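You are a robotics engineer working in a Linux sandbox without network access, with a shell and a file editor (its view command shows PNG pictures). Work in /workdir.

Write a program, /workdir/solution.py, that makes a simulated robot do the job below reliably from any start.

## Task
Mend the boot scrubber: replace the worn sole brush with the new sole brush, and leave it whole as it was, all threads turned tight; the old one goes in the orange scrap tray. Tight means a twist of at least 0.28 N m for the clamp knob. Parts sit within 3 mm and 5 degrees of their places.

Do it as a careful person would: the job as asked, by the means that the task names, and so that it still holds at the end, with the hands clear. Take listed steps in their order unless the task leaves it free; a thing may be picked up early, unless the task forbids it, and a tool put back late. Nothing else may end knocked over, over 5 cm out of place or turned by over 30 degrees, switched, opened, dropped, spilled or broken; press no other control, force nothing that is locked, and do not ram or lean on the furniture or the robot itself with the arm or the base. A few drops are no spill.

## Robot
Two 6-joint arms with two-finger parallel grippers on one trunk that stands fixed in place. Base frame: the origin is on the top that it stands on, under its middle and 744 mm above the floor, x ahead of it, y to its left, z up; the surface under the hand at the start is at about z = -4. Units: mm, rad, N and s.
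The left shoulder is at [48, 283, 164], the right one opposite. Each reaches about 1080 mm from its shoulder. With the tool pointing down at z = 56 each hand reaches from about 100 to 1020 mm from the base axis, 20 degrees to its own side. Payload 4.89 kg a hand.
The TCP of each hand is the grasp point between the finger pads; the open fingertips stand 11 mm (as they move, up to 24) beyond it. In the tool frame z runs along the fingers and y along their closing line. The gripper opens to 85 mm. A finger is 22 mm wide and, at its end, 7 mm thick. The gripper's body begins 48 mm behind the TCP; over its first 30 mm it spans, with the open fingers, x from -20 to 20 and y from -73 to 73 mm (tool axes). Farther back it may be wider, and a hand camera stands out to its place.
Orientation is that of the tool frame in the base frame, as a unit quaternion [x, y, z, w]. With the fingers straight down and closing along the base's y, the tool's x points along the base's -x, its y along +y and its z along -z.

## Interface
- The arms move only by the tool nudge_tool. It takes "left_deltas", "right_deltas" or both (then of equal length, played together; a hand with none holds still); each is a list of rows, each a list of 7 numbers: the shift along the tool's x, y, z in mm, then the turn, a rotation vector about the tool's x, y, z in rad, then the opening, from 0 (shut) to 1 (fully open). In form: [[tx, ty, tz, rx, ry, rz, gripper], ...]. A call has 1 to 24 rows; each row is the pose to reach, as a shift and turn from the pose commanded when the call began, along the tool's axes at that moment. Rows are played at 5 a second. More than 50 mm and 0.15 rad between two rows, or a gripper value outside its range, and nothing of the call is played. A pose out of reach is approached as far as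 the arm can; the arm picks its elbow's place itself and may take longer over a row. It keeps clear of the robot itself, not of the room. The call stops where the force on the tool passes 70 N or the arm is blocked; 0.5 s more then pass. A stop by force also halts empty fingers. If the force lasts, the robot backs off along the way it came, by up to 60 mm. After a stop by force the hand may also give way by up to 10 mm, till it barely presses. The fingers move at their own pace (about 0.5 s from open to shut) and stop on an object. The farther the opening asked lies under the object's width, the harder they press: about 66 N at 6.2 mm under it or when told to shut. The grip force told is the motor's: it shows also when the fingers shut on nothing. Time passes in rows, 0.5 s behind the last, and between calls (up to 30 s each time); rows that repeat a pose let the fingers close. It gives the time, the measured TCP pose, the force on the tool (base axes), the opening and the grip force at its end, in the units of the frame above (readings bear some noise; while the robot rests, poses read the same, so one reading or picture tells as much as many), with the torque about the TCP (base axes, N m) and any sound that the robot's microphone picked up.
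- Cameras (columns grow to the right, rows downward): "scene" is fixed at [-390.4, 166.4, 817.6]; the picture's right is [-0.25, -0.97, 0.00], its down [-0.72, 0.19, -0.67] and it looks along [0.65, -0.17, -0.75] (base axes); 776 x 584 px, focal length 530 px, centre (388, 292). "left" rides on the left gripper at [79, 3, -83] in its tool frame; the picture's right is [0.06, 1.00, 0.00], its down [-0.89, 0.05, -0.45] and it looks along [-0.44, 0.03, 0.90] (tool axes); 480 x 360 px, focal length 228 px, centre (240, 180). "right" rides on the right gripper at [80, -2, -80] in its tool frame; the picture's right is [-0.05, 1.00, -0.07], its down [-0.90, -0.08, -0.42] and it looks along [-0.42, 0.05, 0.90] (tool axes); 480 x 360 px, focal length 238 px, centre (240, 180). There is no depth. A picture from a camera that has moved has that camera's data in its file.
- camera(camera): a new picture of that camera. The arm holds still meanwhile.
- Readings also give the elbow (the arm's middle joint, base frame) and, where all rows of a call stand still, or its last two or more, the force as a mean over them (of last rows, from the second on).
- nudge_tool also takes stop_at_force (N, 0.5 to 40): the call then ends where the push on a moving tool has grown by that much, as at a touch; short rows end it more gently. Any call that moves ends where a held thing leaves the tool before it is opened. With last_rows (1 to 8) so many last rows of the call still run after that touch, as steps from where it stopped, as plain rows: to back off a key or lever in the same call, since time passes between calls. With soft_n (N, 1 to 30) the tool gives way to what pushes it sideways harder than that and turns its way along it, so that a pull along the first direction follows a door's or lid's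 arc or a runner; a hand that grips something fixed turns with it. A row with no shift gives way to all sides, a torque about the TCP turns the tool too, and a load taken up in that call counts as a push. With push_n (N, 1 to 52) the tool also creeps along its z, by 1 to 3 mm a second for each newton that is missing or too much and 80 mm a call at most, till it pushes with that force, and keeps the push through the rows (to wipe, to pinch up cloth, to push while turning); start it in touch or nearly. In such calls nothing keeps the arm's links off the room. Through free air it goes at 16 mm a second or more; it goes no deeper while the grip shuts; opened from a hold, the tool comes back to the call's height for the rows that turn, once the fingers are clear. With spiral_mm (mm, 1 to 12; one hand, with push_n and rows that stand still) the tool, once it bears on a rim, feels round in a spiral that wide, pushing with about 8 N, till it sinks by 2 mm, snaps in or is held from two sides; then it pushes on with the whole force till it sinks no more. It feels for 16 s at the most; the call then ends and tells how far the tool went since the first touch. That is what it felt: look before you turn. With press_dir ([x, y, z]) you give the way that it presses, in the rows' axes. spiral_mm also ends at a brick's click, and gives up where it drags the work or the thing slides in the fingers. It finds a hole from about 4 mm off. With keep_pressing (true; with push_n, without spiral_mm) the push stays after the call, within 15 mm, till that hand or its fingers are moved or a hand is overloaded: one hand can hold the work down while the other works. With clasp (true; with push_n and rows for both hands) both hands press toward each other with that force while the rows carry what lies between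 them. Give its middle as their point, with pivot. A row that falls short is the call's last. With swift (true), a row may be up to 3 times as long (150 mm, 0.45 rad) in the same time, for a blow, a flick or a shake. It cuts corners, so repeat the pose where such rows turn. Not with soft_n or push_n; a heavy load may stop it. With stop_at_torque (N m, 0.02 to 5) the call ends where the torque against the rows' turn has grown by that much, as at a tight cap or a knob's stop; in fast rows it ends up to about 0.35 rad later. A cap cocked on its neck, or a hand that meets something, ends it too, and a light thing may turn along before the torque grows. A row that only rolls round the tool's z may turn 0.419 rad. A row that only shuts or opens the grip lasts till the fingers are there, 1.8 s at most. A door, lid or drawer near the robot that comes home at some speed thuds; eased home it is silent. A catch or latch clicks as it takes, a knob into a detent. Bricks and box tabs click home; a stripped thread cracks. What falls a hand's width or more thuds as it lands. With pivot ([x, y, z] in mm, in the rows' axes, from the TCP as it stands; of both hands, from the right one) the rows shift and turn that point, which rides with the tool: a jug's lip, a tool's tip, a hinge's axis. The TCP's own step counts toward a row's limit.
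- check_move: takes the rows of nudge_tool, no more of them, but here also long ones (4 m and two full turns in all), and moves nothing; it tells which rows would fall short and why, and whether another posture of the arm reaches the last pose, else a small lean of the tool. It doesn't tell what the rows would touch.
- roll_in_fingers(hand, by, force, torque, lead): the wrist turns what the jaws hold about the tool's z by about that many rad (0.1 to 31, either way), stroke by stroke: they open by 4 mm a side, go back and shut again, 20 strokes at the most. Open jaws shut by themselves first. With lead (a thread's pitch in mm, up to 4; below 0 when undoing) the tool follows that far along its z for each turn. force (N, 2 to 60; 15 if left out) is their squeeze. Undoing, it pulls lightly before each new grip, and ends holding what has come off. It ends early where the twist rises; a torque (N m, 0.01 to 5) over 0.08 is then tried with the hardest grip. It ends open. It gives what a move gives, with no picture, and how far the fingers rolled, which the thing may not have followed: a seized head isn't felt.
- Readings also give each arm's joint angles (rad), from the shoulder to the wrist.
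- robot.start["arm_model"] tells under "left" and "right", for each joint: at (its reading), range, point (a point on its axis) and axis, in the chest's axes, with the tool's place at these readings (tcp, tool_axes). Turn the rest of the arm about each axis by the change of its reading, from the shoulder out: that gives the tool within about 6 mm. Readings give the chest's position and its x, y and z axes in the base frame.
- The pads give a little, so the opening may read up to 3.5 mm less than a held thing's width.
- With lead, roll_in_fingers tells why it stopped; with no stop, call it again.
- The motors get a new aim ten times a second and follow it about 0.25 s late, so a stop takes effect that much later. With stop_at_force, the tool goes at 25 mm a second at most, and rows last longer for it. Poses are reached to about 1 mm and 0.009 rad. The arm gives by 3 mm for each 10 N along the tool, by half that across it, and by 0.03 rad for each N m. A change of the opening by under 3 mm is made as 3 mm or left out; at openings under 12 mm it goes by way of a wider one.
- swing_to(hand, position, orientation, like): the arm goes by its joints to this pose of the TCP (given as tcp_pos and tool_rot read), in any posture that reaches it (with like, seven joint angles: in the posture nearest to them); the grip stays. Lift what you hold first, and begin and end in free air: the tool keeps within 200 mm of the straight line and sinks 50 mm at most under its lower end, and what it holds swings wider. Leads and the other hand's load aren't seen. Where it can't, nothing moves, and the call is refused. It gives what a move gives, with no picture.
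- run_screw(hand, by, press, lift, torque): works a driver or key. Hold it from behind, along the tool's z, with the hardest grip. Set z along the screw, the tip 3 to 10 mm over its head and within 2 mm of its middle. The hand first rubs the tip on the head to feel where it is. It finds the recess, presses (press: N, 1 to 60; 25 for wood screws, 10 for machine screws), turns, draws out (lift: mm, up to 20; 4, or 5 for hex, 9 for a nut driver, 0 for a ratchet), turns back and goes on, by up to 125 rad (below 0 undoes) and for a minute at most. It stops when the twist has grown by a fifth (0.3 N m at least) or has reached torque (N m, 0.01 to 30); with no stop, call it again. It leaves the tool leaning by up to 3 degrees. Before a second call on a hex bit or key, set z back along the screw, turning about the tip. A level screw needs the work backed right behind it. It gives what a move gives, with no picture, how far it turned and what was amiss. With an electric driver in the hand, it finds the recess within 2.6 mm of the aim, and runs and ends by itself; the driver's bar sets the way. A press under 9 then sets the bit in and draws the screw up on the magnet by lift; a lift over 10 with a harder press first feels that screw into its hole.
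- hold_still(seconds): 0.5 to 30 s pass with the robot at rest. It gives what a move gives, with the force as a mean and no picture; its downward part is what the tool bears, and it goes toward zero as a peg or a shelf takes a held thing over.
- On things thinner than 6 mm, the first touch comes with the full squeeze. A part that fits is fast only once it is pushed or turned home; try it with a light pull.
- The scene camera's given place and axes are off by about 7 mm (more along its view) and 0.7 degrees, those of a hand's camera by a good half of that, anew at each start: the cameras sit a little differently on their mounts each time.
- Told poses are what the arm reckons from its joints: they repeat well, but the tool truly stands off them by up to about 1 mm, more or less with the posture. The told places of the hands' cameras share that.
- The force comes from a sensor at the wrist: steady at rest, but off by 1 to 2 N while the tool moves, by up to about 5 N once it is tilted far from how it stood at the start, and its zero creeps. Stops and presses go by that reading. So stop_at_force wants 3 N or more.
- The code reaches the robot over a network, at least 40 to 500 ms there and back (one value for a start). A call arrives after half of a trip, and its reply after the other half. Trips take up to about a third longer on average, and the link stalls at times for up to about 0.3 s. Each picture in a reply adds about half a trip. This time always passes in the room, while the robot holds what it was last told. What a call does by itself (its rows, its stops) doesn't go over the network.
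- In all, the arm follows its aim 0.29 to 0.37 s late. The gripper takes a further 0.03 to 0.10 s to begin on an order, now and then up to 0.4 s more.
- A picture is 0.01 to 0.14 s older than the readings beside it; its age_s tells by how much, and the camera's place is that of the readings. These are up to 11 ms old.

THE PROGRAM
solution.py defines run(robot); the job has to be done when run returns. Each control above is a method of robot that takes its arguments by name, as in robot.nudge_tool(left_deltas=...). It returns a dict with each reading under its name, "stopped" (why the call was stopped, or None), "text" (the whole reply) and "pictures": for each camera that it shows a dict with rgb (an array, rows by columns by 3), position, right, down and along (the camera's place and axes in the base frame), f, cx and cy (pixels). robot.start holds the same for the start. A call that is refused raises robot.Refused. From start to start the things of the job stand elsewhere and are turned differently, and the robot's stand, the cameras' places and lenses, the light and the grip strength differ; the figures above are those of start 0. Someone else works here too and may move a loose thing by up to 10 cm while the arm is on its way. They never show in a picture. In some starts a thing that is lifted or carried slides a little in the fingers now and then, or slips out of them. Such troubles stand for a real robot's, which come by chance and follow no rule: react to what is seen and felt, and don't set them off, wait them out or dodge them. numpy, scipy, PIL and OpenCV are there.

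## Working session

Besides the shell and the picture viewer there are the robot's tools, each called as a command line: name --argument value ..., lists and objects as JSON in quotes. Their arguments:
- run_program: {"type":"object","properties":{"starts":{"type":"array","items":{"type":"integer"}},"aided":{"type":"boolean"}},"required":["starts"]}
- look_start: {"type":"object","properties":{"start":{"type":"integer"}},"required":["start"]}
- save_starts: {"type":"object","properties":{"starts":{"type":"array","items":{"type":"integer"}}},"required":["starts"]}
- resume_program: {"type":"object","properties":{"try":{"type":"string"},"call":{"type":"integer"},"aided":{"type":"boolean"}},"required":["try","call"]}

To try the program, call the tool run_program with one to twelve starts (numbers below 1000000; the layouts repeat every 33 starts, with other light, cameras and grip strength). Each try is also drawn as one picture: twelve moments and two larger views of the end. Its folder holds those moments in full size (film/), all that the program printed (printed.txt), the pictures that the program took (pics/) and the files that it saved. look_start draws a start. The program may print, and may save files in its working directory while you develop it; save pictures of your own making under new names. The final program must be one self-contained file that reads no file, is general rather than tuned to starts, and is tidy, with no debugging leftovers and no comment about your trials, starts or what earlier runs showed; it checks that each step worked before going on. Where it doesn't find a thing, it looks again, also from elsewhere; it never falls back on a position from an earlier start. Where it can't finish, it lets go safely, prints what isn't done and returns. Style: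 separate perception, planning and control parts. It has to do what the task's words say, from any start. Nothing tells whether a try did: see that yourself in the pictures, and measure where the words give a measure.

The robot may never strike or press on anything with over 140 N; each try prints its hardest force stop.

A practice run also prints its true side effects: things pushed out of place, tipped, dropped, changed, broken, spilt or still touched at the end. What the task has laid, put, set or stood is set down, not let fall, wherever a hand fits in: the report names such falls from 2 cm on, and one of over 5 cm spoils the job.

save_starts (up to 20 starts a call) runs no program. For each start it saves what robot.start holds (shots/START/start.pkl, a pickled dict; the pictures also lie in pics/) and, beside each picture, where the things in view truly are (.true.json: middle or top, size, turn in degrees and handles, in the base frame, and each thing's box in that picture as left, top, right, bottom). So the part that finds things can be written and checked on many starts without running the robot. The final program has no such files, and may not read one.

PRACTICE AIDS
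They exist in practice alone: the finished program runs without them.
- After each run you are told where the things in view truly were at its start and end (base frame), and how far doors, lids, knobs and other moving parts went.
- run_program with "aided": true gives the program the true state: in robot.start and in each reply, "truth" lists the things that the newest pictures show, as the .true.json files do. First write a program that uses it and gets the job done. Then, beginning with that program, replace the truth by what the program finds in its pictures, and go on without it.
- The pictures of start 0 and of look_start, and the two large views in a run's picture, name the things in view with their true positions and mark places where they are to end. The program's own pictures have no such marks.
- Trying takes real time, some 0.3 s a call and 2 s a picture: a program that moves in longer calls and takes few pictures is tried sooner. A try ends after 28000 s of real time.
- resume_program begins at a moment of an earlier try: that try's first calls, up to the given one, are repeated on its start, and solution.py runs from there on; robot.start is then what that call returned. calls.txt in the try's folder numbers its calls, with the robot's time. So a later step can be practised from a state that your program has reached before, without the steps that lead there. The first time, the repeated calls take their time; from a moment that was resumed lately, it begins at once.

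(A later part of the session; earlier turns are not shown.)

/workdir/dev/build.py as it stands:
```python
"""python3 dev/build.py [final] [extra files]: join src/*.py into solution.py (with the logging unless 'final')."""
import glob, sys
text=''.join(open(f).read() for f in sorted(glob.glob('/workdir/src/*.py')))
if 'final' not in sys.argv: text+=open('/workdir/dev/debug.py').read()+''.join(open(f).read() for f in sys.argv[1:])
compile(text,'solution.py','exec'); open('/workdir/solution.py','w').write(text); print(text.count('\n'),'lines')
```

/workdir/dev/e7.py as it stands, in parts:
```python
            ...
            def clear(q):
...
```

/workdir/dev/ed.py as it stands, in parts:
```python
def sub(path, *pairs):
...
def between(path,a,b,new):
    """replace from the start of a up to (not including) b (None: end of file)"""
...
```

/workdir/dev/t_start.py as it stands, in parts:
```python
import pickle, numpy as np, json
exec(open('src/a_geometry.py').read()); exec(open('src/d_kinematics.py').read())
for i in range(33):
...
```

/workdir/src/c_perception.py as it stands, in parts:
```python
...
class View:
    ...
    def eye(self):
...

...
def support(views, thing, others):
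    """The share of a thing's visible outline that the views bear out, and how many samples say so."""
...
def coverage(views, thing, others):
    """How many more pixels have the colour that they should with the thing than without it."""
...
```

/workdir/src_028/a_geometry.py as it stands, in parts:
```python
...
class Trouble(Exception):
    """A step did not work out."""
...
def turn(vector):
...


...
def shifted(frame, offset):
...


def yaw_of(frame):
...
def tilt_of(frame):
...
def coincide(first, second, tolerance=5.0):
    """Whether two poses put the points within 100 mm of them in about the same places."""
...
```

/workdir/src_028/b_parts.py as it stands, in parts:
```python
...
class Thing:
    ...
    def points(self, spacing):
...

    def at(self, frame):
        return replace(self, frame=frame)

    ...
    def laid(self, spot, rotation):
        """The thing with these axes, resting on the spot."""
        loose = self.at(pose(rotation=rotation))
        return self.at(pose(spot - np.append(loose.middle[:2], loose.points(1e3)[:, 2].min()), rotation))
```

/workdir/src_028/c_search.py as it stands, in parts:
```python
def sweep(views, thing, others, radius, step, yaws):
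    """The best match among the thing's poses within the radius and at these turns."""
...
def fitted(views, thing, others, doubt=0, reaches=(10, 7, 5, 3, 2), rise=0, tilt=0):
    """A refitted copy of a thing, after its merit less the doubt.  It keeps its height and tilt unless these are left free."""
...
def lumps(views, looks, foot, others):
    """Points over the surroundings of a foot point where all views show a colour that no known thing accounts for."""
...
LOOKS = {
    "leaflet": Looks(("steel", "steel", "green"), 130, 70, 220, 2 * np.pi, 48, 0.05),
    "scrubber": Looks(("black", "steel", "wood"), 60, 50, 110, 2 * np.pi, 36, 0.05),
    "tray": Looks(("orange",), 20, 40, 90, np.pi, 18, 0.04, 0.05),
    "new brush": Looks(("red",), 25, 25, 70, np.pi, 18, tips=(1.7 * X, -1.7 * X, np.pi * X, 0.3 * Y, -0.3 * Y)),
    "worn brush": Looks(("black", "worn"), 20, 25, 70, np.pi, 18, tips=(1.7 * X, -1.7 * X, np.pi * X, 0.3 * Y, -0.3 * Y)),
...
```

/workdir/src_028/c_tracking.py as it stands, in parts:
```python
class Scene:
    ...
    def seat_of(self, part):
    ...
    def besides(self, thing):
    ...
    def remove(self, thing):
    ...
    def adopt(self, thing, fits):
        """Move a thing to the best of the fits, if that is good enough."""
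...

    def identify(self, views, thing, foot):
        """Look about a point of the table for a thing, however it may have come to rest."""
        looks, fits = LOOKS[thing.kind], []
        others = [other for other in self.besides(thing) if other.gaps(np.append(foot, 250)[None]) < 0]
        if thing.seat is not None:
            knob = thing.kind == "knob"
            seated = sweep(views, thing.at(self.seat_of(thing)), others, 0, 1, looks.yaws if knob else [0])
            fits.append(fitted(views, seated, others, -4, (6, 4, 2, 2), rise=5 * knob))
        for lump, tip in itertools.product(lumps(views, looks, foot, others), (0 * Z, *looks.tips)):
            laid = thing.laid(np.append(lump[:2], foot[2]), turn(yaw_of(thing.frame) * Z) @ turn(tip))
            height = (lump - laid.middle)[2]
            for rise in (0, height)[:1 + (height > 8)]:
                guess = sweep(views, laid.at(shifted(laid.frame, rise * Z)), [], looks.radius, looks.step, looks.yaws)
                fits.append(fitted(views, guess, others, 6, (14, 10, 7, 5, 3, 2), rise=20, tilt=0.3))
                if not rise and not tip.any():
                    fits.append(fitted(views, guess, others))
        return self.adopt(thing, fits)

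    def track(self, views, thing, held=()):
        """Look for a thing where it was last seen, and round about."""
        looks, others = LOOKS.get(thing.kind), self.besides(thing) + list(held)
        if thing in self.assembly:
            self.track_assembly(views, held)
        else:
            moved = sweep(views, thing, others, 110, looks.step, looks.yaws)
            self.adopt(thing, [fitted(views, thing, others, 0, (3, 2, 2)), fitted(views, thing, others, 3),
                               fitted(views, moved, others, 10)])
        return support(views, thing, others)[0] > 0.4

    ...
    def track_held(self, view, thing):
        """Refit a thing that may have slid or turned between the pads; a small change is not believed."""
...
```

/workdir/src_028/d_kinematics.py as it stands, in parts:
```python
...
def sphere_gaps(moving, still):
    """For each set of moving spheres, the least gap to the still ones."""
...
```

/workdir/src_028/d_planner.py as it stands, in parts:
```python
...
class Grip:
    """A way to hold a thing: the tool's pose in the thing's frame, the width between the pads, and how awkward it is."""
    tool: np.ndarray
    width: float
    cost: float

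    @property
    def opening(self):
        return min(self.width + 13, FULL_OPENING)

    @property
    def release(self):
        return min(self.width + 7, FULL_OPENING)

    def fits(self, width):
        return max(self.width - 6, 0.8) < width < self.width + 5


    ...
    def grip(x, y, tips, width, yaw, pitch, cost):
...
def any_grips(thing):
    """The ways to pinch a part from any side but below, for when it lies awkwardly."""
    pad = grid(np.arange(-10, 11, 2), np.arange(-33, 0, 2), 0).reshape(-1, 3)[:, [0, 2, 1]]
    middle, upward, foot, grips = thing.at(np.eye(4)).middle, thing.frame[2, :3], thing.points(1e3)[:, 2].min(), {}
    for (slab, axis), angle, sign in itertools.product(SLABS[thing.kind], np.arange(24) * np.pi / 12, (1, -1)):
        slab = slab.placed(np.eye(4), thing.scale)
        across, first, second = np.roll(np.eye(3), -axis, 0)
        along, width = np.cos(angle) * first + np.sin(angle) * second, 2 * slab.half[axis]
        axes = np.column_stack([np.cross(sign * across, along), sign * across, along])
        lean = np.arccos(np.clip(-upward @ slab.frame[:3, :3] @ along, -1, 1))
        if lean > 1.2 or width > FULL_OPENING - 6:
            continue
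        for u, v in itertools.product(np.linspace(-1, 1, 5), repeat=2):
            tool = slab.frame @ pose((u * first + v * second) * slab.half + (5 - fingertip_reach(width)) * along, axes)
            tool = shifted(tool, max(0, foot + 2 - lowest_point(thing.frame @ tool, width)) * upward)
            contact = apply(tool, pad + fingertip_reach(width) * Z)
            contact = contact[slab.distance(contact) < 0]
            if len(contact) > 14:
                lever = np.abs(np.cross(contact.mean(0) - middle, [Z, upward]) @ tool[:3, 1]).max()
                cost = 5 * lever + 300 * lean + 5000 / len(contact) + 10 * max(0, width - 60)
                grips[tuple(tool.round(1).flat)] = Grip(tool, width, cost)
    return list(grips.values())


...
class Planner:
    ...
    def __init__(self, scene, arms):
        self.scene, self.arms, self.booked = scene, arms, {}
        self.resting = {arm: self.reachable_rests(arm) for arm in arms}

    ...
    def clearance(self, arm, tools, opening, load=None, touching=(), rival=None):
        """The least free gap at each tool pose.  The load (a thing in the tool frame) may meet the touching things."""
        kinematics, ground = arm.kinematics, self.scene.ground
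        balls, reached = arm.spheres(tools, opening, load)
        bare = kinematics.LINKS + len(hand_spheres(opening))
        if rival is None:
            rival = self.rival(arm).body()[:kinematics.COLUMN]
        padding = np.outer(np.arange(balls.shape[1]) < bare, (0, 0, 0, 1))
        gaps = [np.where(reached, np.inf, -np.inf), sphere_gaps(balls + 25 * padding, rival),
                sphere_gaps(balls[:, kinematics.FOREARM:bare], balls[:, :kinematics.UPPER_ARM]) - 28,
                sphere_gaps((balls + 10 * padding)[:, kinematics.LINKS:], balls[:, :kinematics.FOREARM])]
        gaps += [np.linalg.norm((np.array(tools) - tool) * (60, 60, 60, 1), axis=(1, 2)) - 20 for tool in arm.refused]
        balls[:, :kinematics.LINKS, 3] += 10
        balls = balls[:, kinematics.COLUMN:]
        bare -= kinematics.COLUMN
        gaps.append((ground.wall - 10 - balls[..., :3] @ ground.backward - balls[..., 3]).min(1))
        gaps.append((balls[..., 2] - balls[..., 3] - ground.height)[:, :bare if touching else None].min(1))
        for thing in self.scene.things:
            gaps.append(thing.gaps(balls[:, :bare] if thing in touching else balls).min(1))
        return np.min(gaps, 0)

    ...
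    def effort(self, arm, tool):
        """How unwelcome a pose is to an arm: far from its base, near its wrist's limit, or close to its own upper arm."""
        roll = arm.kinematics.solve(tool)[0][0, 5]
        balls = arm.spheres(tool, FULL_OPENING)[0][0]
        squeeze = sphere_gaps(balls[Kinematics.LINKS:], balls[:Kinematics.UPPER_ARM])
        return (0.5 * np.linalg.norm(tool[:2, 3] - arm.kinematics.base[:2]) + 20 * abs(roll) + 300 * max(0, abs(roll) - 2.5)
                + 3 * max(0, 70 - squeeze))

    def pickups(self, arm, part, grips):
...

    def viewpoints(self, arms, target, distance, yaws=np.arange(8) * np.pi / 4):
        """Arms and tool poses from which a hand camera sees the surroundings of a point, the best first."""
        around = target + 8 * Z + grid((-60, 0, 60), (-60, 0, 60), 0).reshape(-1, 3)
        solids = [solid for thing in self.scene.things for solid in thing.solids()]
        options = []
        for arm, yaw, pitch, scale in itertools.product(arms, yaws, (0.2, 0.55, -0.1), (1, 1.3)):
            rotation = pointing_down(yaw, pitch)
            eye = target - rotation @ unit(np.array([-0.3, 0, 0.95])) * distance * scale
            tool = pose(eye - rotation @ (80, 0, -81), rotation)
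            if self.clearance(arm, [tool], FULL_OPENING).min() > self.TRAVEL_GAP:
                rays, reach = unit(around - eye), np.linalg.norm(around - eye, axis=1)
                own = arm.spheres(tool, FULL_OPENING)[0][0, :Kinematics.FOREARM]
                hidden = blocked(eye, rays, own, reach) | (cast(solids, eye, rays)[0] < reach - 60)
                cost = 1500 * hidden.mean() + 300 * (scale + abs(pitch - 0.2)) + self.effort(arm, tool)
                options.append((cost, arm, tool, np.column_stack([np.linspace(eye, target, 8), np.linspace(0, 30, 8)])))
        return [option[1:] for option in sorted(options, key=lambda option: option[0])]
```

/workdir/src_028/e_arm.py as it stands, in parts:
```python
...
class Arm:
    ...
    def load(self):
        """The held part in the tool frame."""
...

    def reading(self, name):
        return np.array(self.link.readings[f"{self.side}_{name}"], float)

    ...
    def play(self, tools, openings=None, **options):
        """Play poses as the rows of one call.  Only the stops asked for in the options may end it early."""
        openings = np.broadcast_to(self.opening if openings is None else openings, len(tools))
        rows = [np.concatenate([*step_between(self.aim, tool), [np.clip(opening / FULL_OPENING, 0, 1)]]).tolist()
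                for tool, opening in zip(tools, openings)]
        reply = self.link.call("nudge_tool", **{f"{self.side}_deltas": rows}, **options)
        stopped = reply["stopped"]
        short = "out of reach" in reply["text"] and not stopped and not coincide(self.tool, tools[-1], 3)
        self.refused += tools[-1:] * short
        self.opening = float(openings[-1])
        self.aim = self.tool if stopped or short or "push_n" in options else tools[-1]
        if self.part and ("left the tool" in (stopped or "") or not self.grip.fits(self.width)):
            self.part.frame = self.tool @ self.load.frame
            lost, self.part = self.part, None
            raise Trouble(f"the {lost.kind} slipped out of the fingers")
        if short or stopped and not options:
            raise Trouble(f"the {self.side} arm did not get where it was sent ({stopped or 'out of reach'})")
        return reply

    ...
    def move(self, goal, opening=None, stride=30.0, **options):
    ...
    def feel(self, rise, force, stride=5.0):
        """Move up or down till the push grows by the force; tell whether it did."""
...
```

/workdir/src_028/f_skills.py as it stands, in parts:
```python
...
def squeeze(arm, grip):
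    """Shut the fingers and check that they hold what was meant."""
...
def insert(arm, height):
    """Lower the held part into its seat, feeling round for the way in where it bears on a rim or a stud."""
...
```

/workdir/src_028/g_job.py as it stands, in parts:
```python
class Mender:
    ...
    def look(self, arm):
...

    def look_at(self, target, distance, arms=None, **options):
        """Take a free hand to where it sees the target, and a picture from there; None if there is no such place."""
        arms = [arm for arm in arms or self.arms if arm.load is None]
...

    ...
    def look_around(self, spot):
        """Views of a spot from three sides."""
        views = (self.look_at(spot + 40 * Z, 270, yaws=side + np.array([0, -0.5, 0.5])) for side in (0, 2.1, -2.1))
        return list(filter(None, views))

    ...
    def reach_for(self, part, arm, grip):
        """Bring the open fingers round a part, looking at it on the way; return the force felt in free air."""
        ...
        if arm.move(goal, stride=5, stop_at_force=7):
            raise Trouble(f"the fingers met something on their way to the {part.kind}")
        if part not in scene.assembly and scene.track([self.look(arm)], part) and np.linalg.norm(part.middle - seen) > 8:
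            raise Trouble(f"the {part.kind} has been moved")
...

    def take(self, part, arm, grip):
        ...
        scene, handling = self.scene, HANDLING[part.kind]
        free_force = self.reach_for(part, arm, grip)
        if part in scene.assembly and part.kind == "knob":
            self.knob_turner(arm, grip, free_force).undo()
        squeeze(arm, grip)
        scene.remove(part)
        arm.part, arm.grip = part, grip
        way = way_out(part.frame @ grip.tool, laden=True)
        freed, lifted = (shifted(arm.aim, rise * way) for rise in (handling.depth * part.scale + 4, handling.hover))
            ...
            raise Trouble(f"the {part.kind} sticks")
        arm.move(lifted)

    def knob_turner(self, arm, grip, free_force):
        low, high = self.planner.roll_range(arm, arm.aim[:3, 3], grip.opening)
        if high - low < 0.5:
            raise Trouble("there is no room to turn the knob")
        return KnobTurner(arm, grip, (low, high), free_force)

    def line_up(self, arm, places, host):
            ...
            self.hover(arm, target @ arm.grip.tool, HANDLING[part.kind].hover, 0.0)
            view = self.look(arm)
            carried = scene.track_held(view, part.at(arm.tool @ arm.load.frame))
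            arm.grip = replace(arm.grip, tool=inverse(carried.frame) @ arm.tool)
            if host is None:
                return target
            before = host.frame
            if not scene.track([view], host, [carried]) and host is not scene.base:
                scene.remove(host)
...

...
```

```bash
cd /workdir && cat dev/data.py; cat dev/lc.sh dev/lg.sh dev/tq.sh dev/forces.py
```

```text
"""Loading of saved pictures and truth for offline work."""
import pickle, json, glob, os, re, sys
import numpy as np, cv2
from PIL import Image
def load_src(*names):
    import types
    m=types.ModuleType('sol'); sys.modules['sol']=m
    for f in sorted(glob.glob('/workdir/src/*.py')):
        if not names or os.path.basename(f)[0] in names: exec(compile(open(f).read(),f,'exec'),m.__dict__)
    return {k:v for k,v in m.__dict__.items() if not k.startswith('__')}
def start_of(i): return pickle.load(open(f'/workdir/shots/{i}/start.pkl','rb'))
def truth_of(i):
    out={}
    for c in ('scene','left','right'):
        for t in json.load(open(f'/workdir/shots/{i}/pics/000_{c}.true.json'))['things']:
            if 'centre' in t: out[(t['name'],tuple(t['centre']))]=t
    return list(out.values())
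def picture(f):
    d=json.load(open(f[:-4]+'.json')); d['rgb']=np.array(Image.open(f).convert('RGB')); return d
def cam_pose(p):
    from scipy.spatial.transform import Rotation
    T=np.eye(4); T[:3,:3]=Rotation.from_matrix(np.column_stack([p['right'],p['down'],p['along']])).as_matrix(); T[:3,3]=p['position']; return T
def tool_pose(r,k):
    from scipy.spatial.transform import Rotation
    T=np.eye(4); T[:3,:3]=Rotation.from_quat(r[k+'_tool_rot']).as_matrix(); T[:3,3]=r[k+'_tcp_pos']; return T
def tool_of_picture(i,k,p):
    s=start_of(i); mount=np.linalg.inv(tool_pose(s,k))@cam_pose(s['pictures'][k]); return cam_pose(p)@np.linalg.inv(mount)
KIND={'scrubber base':'base','new sole brush':'new brush','worn sole brush':'worn brush','scraper frame':'frame','side brush':'side brush','clamp knob':'knob','scrap tray':'tray'}
def true_things(truth,s=None):
    import sol
    s=s or next(t['size'][0]/290 for t in truth if t['name']=='scrubber base')
    out=[]
    for t in truth:
        if t['name'] in KIND:
            k=KIND[t['name']]; F=sol.flat_pose(*t['centre'][:2],t['centre'][2]-t['size'][2]/2,np.radians(t['yaw']))
            if k=='side brush': F=F@sol.pose((-18*s,0,0))
            out.append(sol.Thing(k,F,t['size'][1]/232 if k=='tray' else s))
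    return out
def views_of(d,opening=85,only=None):
    """Views of a run's pictures (no start pictures)."""
    import sol
    i=int(d.split('start')[1]); st=start_of(i); out=[]
    K={k:sol.Kinematics(st['arm_model'][k],np.array(st['chest position'])) for k in sol.SIDES}
    lens={k:sol.Lens() for k in sol.SIDES}
    fs=[f for f in sorted(glob.glob(d+'/pics/*t.png')) if '000_' not in f]
    sides=[f.split('_')[-1][:-4] for f in fs]; pics=[picture(f) for f in fs]
    tools=[tool_of_picture(i,k,p) for k,p in zip(sides,pics)]
    order=range(len(fs)) if only is None else only
    for n in order:
        k,T=sides[n],tools[n]; body=[]
        for m in ([n,n^1] if '017_' in d else [n]):
            hs=sol.hand_spheres(opening)
            if m==n: hs=hs[:0]
            hs[:,:3]=sol.apply(tools[m],hs[:,:3]); kk=K[sides[m]]
            body+=[hs+[0,0,0,3],kk.spheres(kk.solve(tools[m])[0],np.zeros((0,4)))[0][:-4]+[0,0,0,10]]
        v=sol.View(pics[n],lens[k],T,opening,np.concatenate(body)); v.side=k; v.file=fs[n]; out.append(v)
    return out
PAL=np.array([(200,190,170),(120,170,255),(110,110,160),(0,0,0),(110,80,50),(0,160,60),(255,120,0),(220,0,0),(240,220,40)],float)
def class_picture(v):
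    import sol; sh=np.tensordot(np.linalg.inv(sol.KINSHIP),v.shares,1)
    im=np.einsum('kij,kc->ijc',sh,PAL)+(1-sh.sum(0))[...,None]*[255,0,255]
    return (im*(0.45+0.55*v.clear[...,None])).astype(np.uint8)
def tile(ims,cols,out='/workdir/view/a.png',scale=1):
    ims=[cv2.resize(np.asarray(i,np.uint8),None,fx=scale,fy=scale,interpolation=cv2.INTER_AREA) for i in ims]
    while len(ims)%cols: ims.append(0*ims[0])
    Image.fromarray(np.vstack([np.hstack(ims[k:k+cols]) for k in range(0,len(ims),cols)])).save(out)
def overlay(v,things,k=2,others=(),fingers=True):
    import sol
    im=cv2.resize((v.image*(0.7+0.3*v.clear[...,None])).astype(np.uint8),None,fx=k,fy=k,interpolation=cv2.INTER_CUBIC)
    for t in list(things)+[sol.Thing('fingers',v.tool)]*(fingers and v.opening>84):
        o=sol.Outline(v,t,[x for x in list(things)+list(others) if x is not t])
        if not len(o.points): continue
        off,w=o.measure(3); px=v.project(o.points)
        for p,n,d,ww in zip(px,o.normals,off,w):
            if np.abs(p).max()>2000: continue
            a=tuple(np.round((p+0.5)*k-0.5).astype(int)); b=tuple(np.round((p+n*d+0.5)*k-0.5).astype(int))
            if ww>0.3: cv2.line(im,a,b,(0,255,255),1)
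            cv2.circle(im,a,1,(255,0,255) if ww>0.3 else (0,80,255),-1)
    return im
class Shot: pass
def shots_of(run,which=None):
    """Views of a logged run, each with the scene's things as they were believed before it."""
    import sol
    d=f'/workdir/runs/{run}'; out=[]
    recs=pickle.load(open(d+'/views.pkl','rb')); fs=[f for f in sorted(glob.glob(d+'/pics/*t.png'),key=lambda f:int(f.split('/')[-1].split('_')[0])) if '/000_' not in f]
    for r,f in zip(recs,fs):
        if which is not None and not (which(r) if callable(which) else r['n'] in which): continue
        s=Shot(); s.n=r['n']; s.run=run; s.rec=r
        last=[x for x in recs if x['side']==r['side']][-1]
        lens=sol.Lens(last['colour'].copy(),last['error'].copy())
        s.view=sol.View(dict(r['picture'],rgb=np.array(Image.open(f).convert('RGB'))),lens,r['tool'],r['opening'],r['body'])
        s.things=[sol.Thing(k,F,sc,*m) for k,F,sc,_,*m in r['things']]; s.assembly=[t for t,x in zip(s.things,r['things']) if x[3]]
        s.load=r['load'] and sol.Thing(r['load'][0],r['tool']@r['load'][1],r['load'][2]); s.truth=r['truth']; out.append(s)
    return out
def planning_of(run,k=-1):
    """Scene, arms and planner as they were at a picture of a logged run."""
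    import sol, types
    recs=pickle.load(open(f'/workdir/runs/{run}/views.pkl','rb')); r=recs[k]
    views=[s.view for s in shots_of(run,[x['n'] for x in recs[:4]])]
    for v in views: v.lens.learn_table(views[views.index(v)%2::2])
    sc=sol.Scene.__new__(sol.Scene); sc.ground=sol.Ground(views,sol.TABLE_HEIGHT)
    sc.things=[sol.Thing(k,sol.pose(F[:3,3],sol.Rotation.from_matrix(F[:3,:3]).as_matrix()),s,*m) for k,F,s,_,*m in r['things']]; sc.assembly=[t for t,x in zip(sc.things,r['things']) if x[3]]
    sc.base=next(t for t in sc.things if t.kind=='base'); sc.ground.points[...,2]=sc.ground.height=sc.base.frame[2,3]
    link=sol.Link(types.SimpleNamespace(start=start_of(0))); arms=[sol.Arm(link,s) for s in sol.SIDES]
    for a,T in zip(arms,r['tools']): set_arm(a,T)
    return sc,arms,sol.Planner(sc,arms)
def set_arm(a,T):
    import sol
    a.aim=T; a.link.readings[a.side+'_tcp_pos']=T[:3,3]; a.link.readings[a.side+'_tool_rot']=sol.Rotation.from_matrix(T[:3,:3]).as_quat()
def why(pl,arm,tools,opening,load=None,touching=()):
    import sol
    K=arm.kinematics; balls,reached=arm.spheres(tools,opening,load); bare=K.LINKS+len(sol.hand_spheres(opening))
    pad=np.outer(np.arange(balls.shape[1]) < bare, (0, 0, 0, 1))
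    g={'reach':np.where(reached,99,-99).min(),'rival':(sol.sphere_gaps(balls+25*pad,pl.rival(arm).body()[:K.COLUMN])).min(),
       'own':(sol.sphere_gaps(balls[:,K.FOREARM:bare],balls[:,:K.UPPER_ARM])-28).min(),'ownload':(sol.sphere_gaps((balls+10*pad)[:,K.LINKS:],balls[:,:K.FOREARM])).min()}
    balls[:,:K.LINKS,3]+=10; balls=balls[:,K.COLUMN:]; bare-=K.COLUMN; gr=pl.scene.ground
    g['wall']=(gr.wall-10-balls[...,:3]@gr.backward-balls[...,3]).min(); g['table']=(balls[...,2]-balls[...,3]-gr.height)[:,:bare].min()
    for i,t in enumerate(pl.scene.things):
        near=balls[:,:bare] if t in touching else balls
        g[f'{t.kind}{i}']=min((s.distance(near[...,:3])-near[...,3]).min() for s in t.solids())
    return {k:round(float(v),1) for k,v in g.items() if v<3}
def map_of(sc,extra=(),k=0.6):
    import sol
    g=sc.ground; im=np.where(g.bare[...,None],(225,220,205),np.where(g.top[...,None],(170,170,170),(90,90,90))).astype(np.uint8)
    im=cv2.resize(im,None,fx=5*k,fy=5*k,interpolation=cv2.INTER_NEAREST)
    for t in list(sc.things)+list(extra):
        for s in sorted(t.solids(),key=lambda s:s.frame[2,3]):
            p=(s.lattice(8)[:,1::-1]-g.points[0,0,1::-1])*k
            cv2.fillConvexPoly(im,cv2.convexHull(np.int32(p)),PAL[sol.COLOUR_INDEX[s.colour]].tolist())
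    return im[::-1,::-1][int(200*k):int(1150*k),int(150*k):int(1750*k)].copy()
#!/bin/bash
# compact log
/workdir/dev/lg.sh "$@" | sed -E 's/ +/ /g; s/\[ ?-?0\. -?0\. -?0\. ?\] //; s/rz -?0.00 //; s/ \. / /; s/\[ /[/g; s/ \]/]/g; s/\{.//; s/.: / /g; s/\}//' | cut -c1-170
#!/bin/bash
# lg.sh RUN_start [from [to]] : no range = only non-motion lines
f=/workdir/runs/$1/log.txt
if [ -z "$2" ]; then grep -v '\]   \. \| look \| journey' $f | sed 's/ true \[[^]]*\] [-0-9.]*//; s/tilt 0.0\/0 //' | cut -c1-200
else awk -v a=$2 -v b=${3:-99999} '{n=substr($1,2)+0; if(n>=a&&n<=b)print}' $f | sed 's/ true \[[^]]*\] [-0-9.]*//; s/tilt 0.0\/0 //; s/, / /g; s/stop_at_//' | cut -c1-230; fi
#!/bin/bash
for r in "$@"; do echo -n "${r##*/}:"; grep -a "rz 0.07 g\|torque" $r/log.txt | awk '{match($0,/T \[[^]]*\]/); t=substr($0,RSTART+3,RLENGTH-4); split(t,a,", "); if($0~/stop_at_torque/){n++; if($0~/stopped/){printf " |%d S%s:",n,a[3]; n=0}} else printf " %s", a[3]}'; echo; done
"""Calls that end with a large force, per run."""
import re,sys,numpy as np
lim=float(sys.argv[1])
for r in sys.argv[2:]:
    out=[]
    for l in open(r+'/log.txt'):
        m=re.search(r'^\[(\d+) .*\. ([lr]) .* F \[([^\]]*)\]',l)
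        if m:
            f=np.array(eval(m[3])); 
            if np.linalg.norm(f)>lim: out.append('%s%s:%s'%(m[1],m[2],','.join('%.0f'%x for x in f)))
    print(r[5:],' '.join(out))
```

```bash
cd /workdir && dev/lg.sh 028_start14 | head -90 | cut -c1-170
```

```text
[7 5s] discover True leaflet at [ 589.  -179.4  130.3] yaw -95.8 tilt 0.0 sup 1.00 236 2.7s
[7 5s] discover True scrubber at [ 259.5 -166.    66.6] yaw -96.5 tilt 0.0 sup 0.85 741 3.8s
[7 5s] discover True tray err [ 1.4 -0.4 -0.6] yaw -0.2 sup 0.96 228 1.5s
[18 42s] discover True tray err [ 1.9 -0.6 -0.4] yaw -0.2 sup 0.95 309 3.3s
[18 42s] discover True new brush err [-0.1 -0.1 -0.3] yaw -0.1 sup 0.99 111 1.7s
[18 42s] PLAN frame ('left', array([  0. , -72.1,  33.3]), 'cost 0', 'to', array([500. , 250. ,  -4.2])) 0.8s
[18 42s] PLAN side brush ('left', array([ 0. ,  0. , 91.6]), 'cost 0', 'to', array([406.3, -75. ,  -4.2])) 1.3s
[18 42s] PLAN side brush ('right', array([ 0. ,  0. , 91.6]), 'cost 0', 'to', array([ 300. , -618.7,   -4.2])) 1.1s
[18 42s] PLAN knob ('right', array([ 0. ,  0. , 28.5]), 'cost 0', 'to', array([  75. , -150. ,   -4.2])) 0.3s
[18 42s] PLAN knob ('right', array([ 0. ,  0. , 28.5]), 'cost 0', 'to', array([ 400. , -325. ,   -4.2])) 0.3s
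[18 42s] PLAN knob ('right', array([ 0. ,  0. , 28.5]), 'cost 0', 'to', array([ 400. , -325. ,   -4.2])) 0.3s
[20 61s]  assembly None base err [ 0.4 -0.8  0.8] yaw -0.3 len 305.1 sup 1.00 38
[20 61s] track True knob err [0.4 0.1 2.3] yaw -0.5 sup 0.85 44
[45 146s] held knob err [-0.  -0.6  1.7] yaw -28.0 tilt 0.1/0 
[51 154s] track True knob err [0.6 0.  1.4] yaw -0.2 sup 0.97 55
[51 154s] PLAN knob ('right', array([ 0. ,  0. , 28.5]), 'cost 0', 'to', array([  75. , -150. ,   -4.2])) 0.2s
[53 158s]  assembly None base err [0.1 0.8 0.8] yaw -0.3 len 305.1 sup 0.78 14
[53 158s] track True knob err [ 0.2 -0.1  2.3] yaw -0.5 sup 0.91 58
[78 243s] held knob err [-0.9 -0.3  0.3] yaw 15.0 tilt 0.3/0 
[84 251s] track True knob err [ 1.  -1.1  1.4] yaw 9.5 sup 0.86 54
[84 251s] PLAN side brush ('right', array([ 0. ,  0. , 91.6]), 'cost 0', 'to', array([ 300. , -618.7,   -4.2])) 1.1s
[86 256s]  assembly None base err [-0.7 -0.1  0.8] yaw 0.4 len 305.1 sup 1.00 73
[86 256s] track True side brush err [ 0.7 -0.4  0.9] yaw 0.4 sup 1.00 88
[95 277s] held side brush err [ 0.5 -0.6  1.4] yaw -0.1 tilt 0.4/0 
[102 287s] track True side brush err [ 0.7 -0.8  0.9] yaw 0.5 sup 0.95 98
[102 287s] PLAN side brush ('left', array([ 0. ,  0. , 91.6]), 'cost 0', 'to', array([443.7, -25. ,  -4.2])) 0.8s
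[105 295s]  assembly None base err [-0.4  0.2  0.8] yaw 0.4 len 305.1 sup 0.94 98
[105 295s] track True side brush err [ 1.1 -0.   0.9] yaw -0.7 sup 1.00 82
[113 311s] held side brush err [ 0.6 -1.8  0.8] yaw 0.3 
[119 320s] track True side brush err [-0.  -1.   0.9] yaw -0.4 sup 0.94 94
[119 320s] PLAN frame ('left', array([  0. , -72.1,  33.3]), 'cost 0', 'to', array([500. , 250. ,  -4.2])) 0.7s
[121 324s]  assembly None base err [-0.9  0.7  0.8] yaw 0.3 len 305.1 sup 0.91 76
[121 324s] track True frame err [-0.5  0.4  0.5] yaw 0.5 sup 0.99 221
[127 334s] PRINT Trying again: the frame slipped out of the fingers.
[138 358s] identify True 3 seated frame err [0.7 0.3 2.3] yaw 0.4 tilt 0.4/0 sup 0.99 620 27.0s
[138 358s] PLAN frame ('left', array([  0. , -72.1,  33.3]), 'cost 0', 'to', array([500. , 250. ,  -4.2])) 0.7s
[142 396s]  assembly None base err [-0.7 -0.1  0.8] yaw 0.3 len 305.1 sup 0.95 73
[142 396s] track True frame err [0.1 0.2 2.3] yaw 0.4 tilt 0.4/0 sup 1.00 228
[151 415s] held frame err [-1.4  0.4  4.2] yaw 0.1 tilt 0.4/14  SLID [-1.4 -0.   2.1] frame err [-0.1 -0.4  2.1] yaw -0.3 tilt 13.9/14 sup 0.66 146
[159 426s] track True frame err [1.4 0.1 0.6] yaw 0.1 sup 0.98 205
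[159 426s] PLAN worn brush ('right', array([-4.9,  0. , 24.5]), 'cost 0', 'to', array([277.9, 122.4,  -0.3])) 0.4s
[162 432s]  assembly None base err [ 0.7 -0.   0.8] yaw -0.2 len 305.1 sup 0.79 195
[162 432s] track True worn brush err [ 0.5 -0.1 -4.3] yaw -0.2 sup 0.97 58
[171 447s] held worn brush err [ 0.7  0.1 -4. ] yaw -0.0 tilt 0.4/0 
[171 447s] track True tray err [ 1.7  0.2 -0.2] yaw -0.1 sup 0.33 105
[178 457s] track True worn brush err [-0.1  0.5 -4. ] yaw -0.1 sup 0.96 85
[178 457s] PLAN new brush ('right', array([ 4.9,  0. , 24.5]), 'cost 0', 'to', array([ 259.7, -169. ,    8.4])) 1.0s
[180 464s] track True new brush err [ 0.4  0.1 -0.3] yaw -0.0 sup 0.95 127
[185 470s] track True new brush err [-0.2  0.3 -0.3] yaw 0.1 sup 0.68 99
[187 475s] PRINT Trying again: the new brush slipped out of the fingers.
[199 498s] identify True 3  new brush err [-0.2 -0.2 -0.3] yaw -0.3 sup 0.99 285 3.3s
[199 498s] PLAN new brush ('right', array([ 4.9,  0. , 24.5]), 'cost 0', 'to', array([ 259.7, -169. ,    8.4])) 0.4s
[201 505s] track True new brush err [-0.1 -0.4 -0.3] yaw -0.2 sup 0.98 127
[204 510s] track True new brush err [-0.1 -0.1 -0.3] yaw -0.1 sup 0.59 100
[208 519s] held new brush err [0.3 0.3 0.8] yaw -0.2 tilt 0.1/0 
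[208 519s]  assembly None base err [0.8 1.2 0.8] yaw -0.1 len 305.1 sup 0.49 141
[208 519s] track True base err [0.8 1.2 0.8] yaw -0.1 sup 0.49 141
[217 534s]  assembly None base err [0.7 1.5 0.8] yaw -0.2 len 305.1 sup 0.78 193
[217 534s] track True new brush err [ 0.3  0.5 -0.6] yaw -0.2 sup 0.99 126
[217 534s] PLAN frame ('left', array([  0. , -72.1,  33.3]), 'cost 0', 'to', array([ 259.7, -168.5,   23.6])) 0.7s
[221 545s] track True frame err [0.3 0.1 0.6] yaw 0.2 sup 0.99 269
[226 551s] track True frame err [ 0.3 -0.4  0.6] yaw 0.1 sup 0.82 185
[231 564s] held frame err [-1.  -1.1  2.7] yaw -0.3 tilt 0.5/1 
[231 564s]  assembly None base err [0.1 0.8 0.8] yaw -0.2 len 305.1 sup 0.42 183
[231 564s] track True base err [0.1 0.8 0.8] yaw -0.2 sup 0.42 183
[238 578s]  assembly None base err [0.3 0.9 0.8] yaw -0.1 len 305.1 sup 0.96 39
[238 578s] track True frame err [0.8 0.8 0.5] yaw 0.1 sup 0.99 197
[238 578s] PLAN side brush ('right', array([ 0. ,  0. , 91.6]), 'cost 0', 'to', array([271. , -59.2,  26.8])) 0.2s
[241 586s] track True side brush err [0.3 0.8 0.9] yaw -0.3 sup 0.95 98
[246 592s] track True side brush err [-0.   1.1  0.9] yaw -0.5 sup 0.95 148
[248 596s] PRINT Trying again: the side brush slipped out of the fingers.
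[258 616s] identify True 3  side brush err [ 2.1  0.4 -0.6] yaw -0.4 tilt 178.4/0 sup 0.96 333 7.9s
[258 616s] PLAN side brush None 0.0s
[258 616s] PLAN side brush ('left', array([ 0. , -0. ,  6.4]), 'cost 41', 'to', array([525. , 145.9,  76.4])) 0.8s
[258 616s] DETOUR side brush left 117 1.0s
[261 632s] track True side brush err [ 1.8 -1.3 -0.6] yaw -0.3 tilt 178.4/0 sup 0.97 130
[265 639s] PRINT Trying again: the fingers met something on their way to the side brush.
[276 664s] identify True 3  side brush err [ 2.5  0.5 -0.5] yaw -0.4 tilt 178.0/0 sup 0.96 294 8.0s
[276 664s] PLAN side brush None 0.0s
[276 664s] PLAN side brush ('left', array([ 0. , -0. ,  6.4]), 'cost 44', 'to', array([525. , 145.9,  76.4])) 0.8s
[276 664s] DETOUR side brush left 117 1.1s
[279 681s] track True side brush err [ 1.8 -0.9 -0.5] yaw -0.2 tilt 178.0/0 sup 0.96 130
[281 685s] PRINT Trying again: the fingers met something on their way to the side brush.
[292 710s] identify True 3  side brush err [ 2.2  0.2 -0.5] yaw -0.4 tilt 178.4/0 sup 0.96 292 8.0s
[292 710s] PLAN side brush None 0.0s
[292 710s] PLAN side brush ('left', array([ 0. , -0. ,  6.4]), 'cost 41', 'to', array([525. , 145.9,  76.4])) 0.9s
[292 710s] DETOUR side brush left 117 1.2s
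[295 728s] track True side brush err [ 1.8 -1.6 -0.5] yaw -0.5 tilt 178.4/0 sup 0.97 130
[297 732s] PRINT Trying again: the fingers met something on their way to the side brush.
[308 757s] identify True 3  side brush err [ 3.3  0.  -0.5] yaw -0.4 tilt 176.7/0 sup 0.95 319 8.0s
```

```bash
cd /workdir && cat > /tmp/e.py <<'EOF'
import sys; sys.path.insert(0,'/workdir/dev')
from ed import *
between('c_tracking.py','    def identify(self','    def track(self','''    def identify(self, views, thing, foot):
        """Look about a point of the table for a thing, however it may have come to rest."""
        looks, fits = LOOKS[thing.kind], []
        others = [other for other in self.besides(thing) if other.gaps(np.append(foot, 250)[None]) < 0]

        def weigh(likelihood, evidence, fit):
            if evidence > 0 and fit.bottom > foot[2] - 5:
                likelihood -= 0.025 * tilt_of(fit.frame)
                fits.append((likelihood * coverage(views, fit, others) * support(views, fit, others)[0], fit))

        if thing.seat is not None:
            knob = thing.kind == "knob"
            seated = sweep(views, thing.at(self.seat_of(thing)), others, 0, 1, looks.yaws if knob else [0])
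            weigh(1.03, *fitted(views, seated, others, -4, (6, 4, 2, 2), rise=5 * knob))
        for lump, tip in itertools.product(lumps(views, looks, foot, others), (0 * Z, *looks.tips)):
            laid = thing.laid(np.append(lump[:2], foot[2]), turn(yaw_of(thing.frame) * Z) @ turn(tip))
            height = (lump - laid.middle)[2]
            for rise in (0, height)[:1 + (height > 8)]:
                guess = sweep(views, laid.at(shifted(laid.frame, rise * Z)), [], looks.radius, looks.step, looks.yaws)
                weigh(0.96, *fitted(views, guess, others, 6, (14, 10, 7, 5, 3, 2), rise=20, tilt=0.3))
                if not rise and not tip.any():
                    weigh(1.0, *fitted(views, guess, others))
        return self.adopt(thing, fits)

''')
sub('a_geometry.py','''    def at(self, frame):
''','''    @property
    def bottom(self):
        return self.points(1e3)[:, 2].min()

    def at(self, frame):
''','loose.points(1e3)[:, 2].min()','loose.bottom')
sub('d_planner.py','''    middle, upward, foot, grips = thing.at(np.eye(4)).middle, thing.frame[2, :3], thing.points(1e3)[:, 2].min(), {}
''','''    middle, upward, foot, grips = thing.at(np.eye(4)).middle, thing.frame[2, :3], thing.bottom, {}
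''',
'''        self.scene, self.arms, self.booked = scene, arms, {}
''','''        self.scene, self.arms, self.booked, self.missed = scene, arms, {}, []
''',
'''        padding = np.outer(np.arange(balls.shape[1]) < bare, (0, 0, 0, 1))
        gaps = [np.where(reached, np.inf, -np.inf), sphere_gaps(balls + 25 * padding, rival),
                sphere_gaps(balls[:, kinematics.FOREARM:bare], balls[:, :kinematics.UPPER_ARM]) - 28,
                sphere_gaps((balls + 10 * padding)[:, kinematics.LINKS:], balls[:, :kinematics.FOREARM])]
''','''        gaps = [np.where(reached, np.inf, -np.inf), sphere_gaps(balls[:, :bare], rival) - 25,
                sphere_gaps(balls[:, kinematics.FOREARM:bare], balls[:, :kinematics.UPPER_ARM]) - 28,
                sphere_gaps(balls[:, kinematics.LINKS:bare], balls[:, :kinematics.FOREARM]) - 10]
        for body in (rival, balls[:, :kinematics.FOREARM]) if load else ():
            margins = np.outer(np.arange(body.shape[-2]) >= kinematics.COLUMN, (0, 0, 0, 22))
            gaps.append(sphere_gaps(balls[:, bare:], body + margins))
''',
'''        """How unwelcome a pose is to an arm: far from its base, near its wrist's limit, or close to its own upper arm."""
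''','''        """How unwelcome a pose is: far off, near the wrist's limit or the upper arm, or like a grip that has missed."""
''',
'''                + 3 * max(0, 70 - squeeze))
''','''                + 3 * max(0, 70 - squeeze) + 250 * sum(coincide(tool, other, 20) for other in self.missed))
''',
'''    def viewpoints(self, arms, target, distance, yaws=np.arange(8) * np.pi / 4):''',
'''    def viewpoints(self, arms, target, distance, yaws=np.arange(8) * np.pi / 4, pitches=(0.2, 0.55, -0.1)):''',
'''itertools.product(arms, yaws, (0.2, 0.55, -0.1), (1, 1.3))''','''itertools.product(arms, yaws, pitches, (1, 1.3))''',
'''abs(pitch - 0.2)) + self.effort''','''abs(pitch - pitches[0])) + self.effort''')
sub('g_job.py','''        views = (self.look_at(spot + 40 * Z, 270, yaws=side + np.array([0, -0.5, 0.5])) for side in (0, 2.1, -2.1))
''','''        views = (self.look_at(spot + 40 * Z, 270, yaws=side + np.array([0, -0.5, 0.5]), pitches=(-0.15, 0.2, 0.55))
                 for side in (0, 2.1, -2.1))
''',
'''            raise Trouble(f"the fingers met something on their way to the {part.kind}")
''','''            raise Trouble(f"the fingers met something on their way to the {part.kind}")
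''',
'''        free_force = self.reach_for(part, arm, grip)
''','''        self.planner.missed.append(part.frame @ grip.tool)
        free_force = self.reach_for(part, arm, grip)
''',
'''        squeeze(arm, grip)
        scene.remove(part)
''','''        squeeze(arm, grip)
        self.planner.missed.clear()
        scene.remove(part)
''',
'''        arm.move(lifted)

''','''        arm.move(lifted)
        sag = arm.carried.bottom
        self.look_at_load(arm)
        sag -= arm.carried.bottom
        if sag > 2:
            arm.feel(sag, handling.weight + 25)

''',
'''    def look_at(self, target''','''    def look_at_load(self, arm):
        """Take a picture, and learn from it how the held part now hangs."""
        view = self.look(arm)
        arm.grip = replace(arm.grip, tool=inverse(self.scene.track_held(view, arm.carried).frame) @ arm.tool)
        return view

    def look_at(self, target''',
'''            view = self.look(arm)
            carried = scene.track_held(view, part.at(arm.tool @ arm.load.frame))
            arm.grip = replace(arm.grip, tool=inverse(carried.frame) @ arm.tool)
''','''            view = self.look_at_load(arm)
''',
'''scene.track([view], host, [carried])''','''scene.track([view], host, [arm.carried])''')
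sub('e_arm.py','''    def reading(self, name):''','''    @property
    def carried(self):
        """The held part where it is now."""
        return self.part.at(self.tool @ self.load.frame)

    def reading(self, name):''',
'''self.part.frame = self.tool @ self.load.frame''','''self.part.frame = self.carried.frame''')
EOF
python3 /tmp/e.py && python3 dev/smoke.py && python3 dev/t23.py 028_start12 028_start13 028_start14:138:199:258:276:292:308 028_start17 028_start19 028_start2 028_start5 028_start10 | grep -v '^     '
```

```text
Traceback (most recent call last):
  File "/tmp/e.py", line 28, in <module>
    sub('a_geometry.py','''    def at(self, frame):
    ~~~^^^^^^^^^^^^^^^^^^^^^^^^^^^^^^^^^^^^^^^^^^^^
  File "/workdir/dev/ed.py", line 4, in sub
    assert s.count(a)==1,(path,s.count(a),a[:80]); s=s.replace(a,b)
           ^^^^^^^^^^^^^
AssertionError: ('a_geometry.py', 0, '    def at(self, frame):\n')
```

```bash
cd /workdir && sed -i "s/sub('a_geometry.py'/sub('b_parts.py'/" /tmp/e.py && python3 /tmp/e.py && python3 dev/smoke.py && python3 dev/t23.py 028_start12 028_start13 028_start14:138:199:258:276:292:308 028_start17 028_start19 028_start2 028_start5 028_start10 | grep -v '^     '
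```

```text
['mast', 'leaflet', 'base', 'worn brush', 'frame', 'side brush', 'side brush', 'knob', 'knob']
028_start12 260 knob True  [325.8 189.4   9.1] 17 0 TRUE [326.0, 190.0, 9.0] -103.0 0 4s
028_start13 202 frame True  [567.8 181.5  15.2] 60 0 TRUE [568.0, 182.0, 15.0] -120.0 0 12s
028_start14 138 frame True seated [ 258.6 -170.8   41.5] -97 0 TRUE [258.0, -171.0, 41.0] -97.0 0 26s
028_start14 199 new brush True  [ 430.9 -461.2   15.7] -10 0 TRUE [431.0, -461.0, 16.0] -10.0 0 3s
028_start14 258 side brush True  [440.  -35.6  37.9] 178 0 TRUE [439.0, -36.0, 37.0] 178.0 0 7s
028_start14 276 side brush True  [440.1 -35.6  37.9] 178 0 TRUE [439.0, -36.0, 37.0] 178.0 0 8s
028_start14 292 side brush True  [440.1 -35.7  37.9] 178 0 TRUE [439.0, -36.0, 37.0] 178.0 0 7s
028_start14 308 side brush True  [440.1 -35.8  37.9] 178 0 TRUE [439.0, -36.0, 37.0] 178.0 0 7s
028_start17 243 side brush True  [ 119.1 -218.3   30.9] 66 89 TRUE [119.0, -219.0, 31.0] -84.0 90 3s
028_start17 275 side brush True  [146.1 -75.2  26.4] 82 38 TRUE [146.0, -76.0, 26.0] 82.0 40 3s
028_start19 239 side brush True  [ 124.2 -224.6   32.4] 90 0 TRUE [125.0, -225.0, 33.0] 90.0 0 10s
```

```bash
cd /workdir && cat dev/t17.py; sed -i 's/^sol.Scene.track_held=.*/sol.Scene.track_held=lambda s,v,t,*a:t/' dev/sim.py; (python3 dev/sim.py $(ls -d runs/023_* | head -17) > /tmp/s1.txt 2>&1 &  python3 dev/sim.py $(ls -d runs/023_* | tail -n +18) runs/028_* > /tmp/s2.txt 2>&1; wait); cat /tmp/s1.txt /tmp/s2.txt | cut -c1-220
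```

```text
"""Monte Carlo: new brush moved by up to 10 cm."""
import sys; sys.path.insert(0,'/workdir/dev')
from sim import *
class Halt(Exception): pass
def until_new(run):
    box={}
    def ch(m):
        box['m']=m
        def mount(p): raise Halt
        m.mount=mount
    try: simulate(run,ch)
    except Halt: pass
    m=box['m']; del m.mount; return m
if __name__=='__main__':
  rng=np.random.default_rng(0)
  for run in sys.argv[1:]:
    m=until_new(run); sc,pl=m.scene,m.planner; b=next(t for t in sc.things if t.kind=='new brush'); F=b.frame; out=[]; t0=time.time()
    for _ in range(300):
        if len(out)>=14: break
        a=rng.uniform(0,7); r=rng.uniform(40,100); b.frame=shifted(F,r*np.array([np.cos(a),np.sin(a),0])); h=np.pad(b.hull_points(),((0,0),(0,1)))
        if min(t.gaps(h).min() for t in sc.besides(b))<3 or np.linalg.norm(h[:,:2]-(60,-420),axis=1).min()<85 or not sc.ground.top[sc.ground.cells(h)].all(): continue
        places=b.at(sc.seat_of(b)).alike()
        if pl.transfer(b,places,sc.assembly): out.append('.')
        elif pl.detour(b,places,sc.assembly): out.append('d')
        else: out.append(' X%s '%b.frame[:2,3])
    print(run,F[:2,3],'%.0f'%np.degrees(yaw_of(F)),''.join(out),'%.0fs'%(time.time()-t0),flush=True)
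023_start0 OK   714 rows 14s kn:r (5.6) kn:r (5.6) si:r si:l fr:r wo:l ne:r100 fr:r si:l si:r kn:r (5.6) kn:r (5.6)
023_start10 OK   723 rows 11s kn:r (5.6) kn:l (5.6) si:r si:r fr:l wo:r ne:l200 fr:l si:r si:r kn:l (5.6) kn:r (5.6)
023_start12 OK   719 rows 14s kn:r (5.6) kn:l (5.6) si:r si:r fr:l wo:l ne:r fr:l si:r si:r kn:l (5.6) kn:r (5.6)
023_start14 OK   694 rows 23s kn:r (5.6) kn:r (5.6) si:r si:l fr:l wo:r ne:r fr:l si:r si:r kn:r (5.6) kn:r (5.6)
023_start19 OK   891 rows 15s kn:r (5.6) kn:r (5.6) si:l si:l fr:r96 wo:l ne:l fr:r96 si:l si:l kn:r (5.6) kn:r (5.6)
023_start22 OK   755 rows 15s kn:r (5.6) kn:l (5.6) si:r si:l fr:r wo:r ne:r100 fr:r si:l si:r kn:l (5.6) kn:r (5.6)
023_start24 OK   806 rows 13s kn:r (5.6) kn:l (5.6) si:l si:l fr:r wo:l ne:r fr:r si:l si:r kn:l (5.6) kn:r (5.6)
023_start25 OK   683 rows 15s kn:r (5.6) kn:r (5.6) si:r si:l fr:r wo:l ne:r fr:r si:l si:r kn:r (5.6) kn:r (5.6)
023_start29 OK   755 rows 13s kn:r (5.6) kn:l (5.6) si:r si:l fr:r96 wo:l ne:r fr:r96 si:l si:r kn:l (5.6) kn:r (5.6)
023_start3 OK   760 rows 17s kn:r (5.6) kn:l (5.6) si:r si:l fr:l96 wo:l ne:l fr:l96 si:l si:r kn:l (5.6) kn:r (5.6)
023_start4 OK   704 rows 12s kn:r (5.6) kn:l (5.6) si:r si:l fr:r96 wo:l ne:r fr:r96 si:l si:r kn:l (5.6) kn:r (5.6)
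023_start8 OK   678 rows 14s kn:r (5.6) kn:l (5.6) si:r si:l fr:l wo:l ne:l fr:l si:l si:r kn:l (5.6) kn:r (5.6)
028_start10 OK   705 rows 11s kn:r (5.6) kn:l (5.6) si:r si:r fr:l wo:r ne:l200 fr:l si:r si:r kn:l (5.6) kn:r (5.6)
028_start11 OK   671 rows 14s kn:r (5.6) kn:l (5.6) si:r si:l fr:l wo:l ne:r fr:l si:l si:r kn:l (5.6) kn:r (5.6)
028_start12 OK   698 rows 14s kn:r (5.6) kn:l (5.6) si:r si:r fr:l wo:l ne:r fr:l si:r si:r kn:l (5.6) kn:r (5.6)
028_start13 OK   730 rows 17s kn:r (5.6) kn:l (5.6) si:r si:l fr:r wo:l ne:l fr:r si:l si:r kn:l (5.6) kn:r (5.6)
028_start14 OK   664 rows 24s kn:r (5.6) kn:r (5.6) si:r si:l fr:l wo:r ne:r fr:l si:r si:r kn:r (5.6) kn:r (5.6)
028_start15 OK   623 rows 15s kn:r (5.6) kn:r (5.6) si:r si:l fr:l wo:l ne:r fr:l si:l si:r kn:r (5.6) kn:r (5.6)
028_start16 OK   706 rows 14s kn:r (5.6) kn:l (5.6) si:r si:r fr:l wo:l ne:r fr:l si:r si:r kn:l (5.6) kn:r (5.6)
028_start17 OK   670 rows 13s kn:r (5.6) kn:r (5.6) si:r si:l fr:l wo:l ne:r fr:l si:l si:r kn:r (5.6) kn:r (5.6)
028_start18 OK   653 rows 13s kn:r (5.6) kn:l (5.6) si:r si:r fr:l wo:l ne:r fr:l si:r si:r kn:l (5.6) kn:r (5.6)
028_start19 OK   861 rows 16s kn:r (5.6) kn:r (5.6) si:l si:l fr:r96 wo:l ne:l fr:r96 si:l si:l kn:r (5.6) kn:r (5.6)
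028_start2 OK   868 rows 12s kn:l (5.6) kn:l (5.6) si:r si:l fr:r wo:l ne:r fr:r si:l si:r kn:l (5.6) kn:l (5.6)
028_start5 OK   837 rows 19s kn:r (5.6) kn:l (5.6) si:r si:l fr:r wo:l ne:l fr:r si:l si:r kn:l (5.6) kn:r (5.6)
```

```bash
cd /workdir && python3 dev/build.py && rm -rf src_029 && cp -r src src_029
```

```text
1968 lines
```

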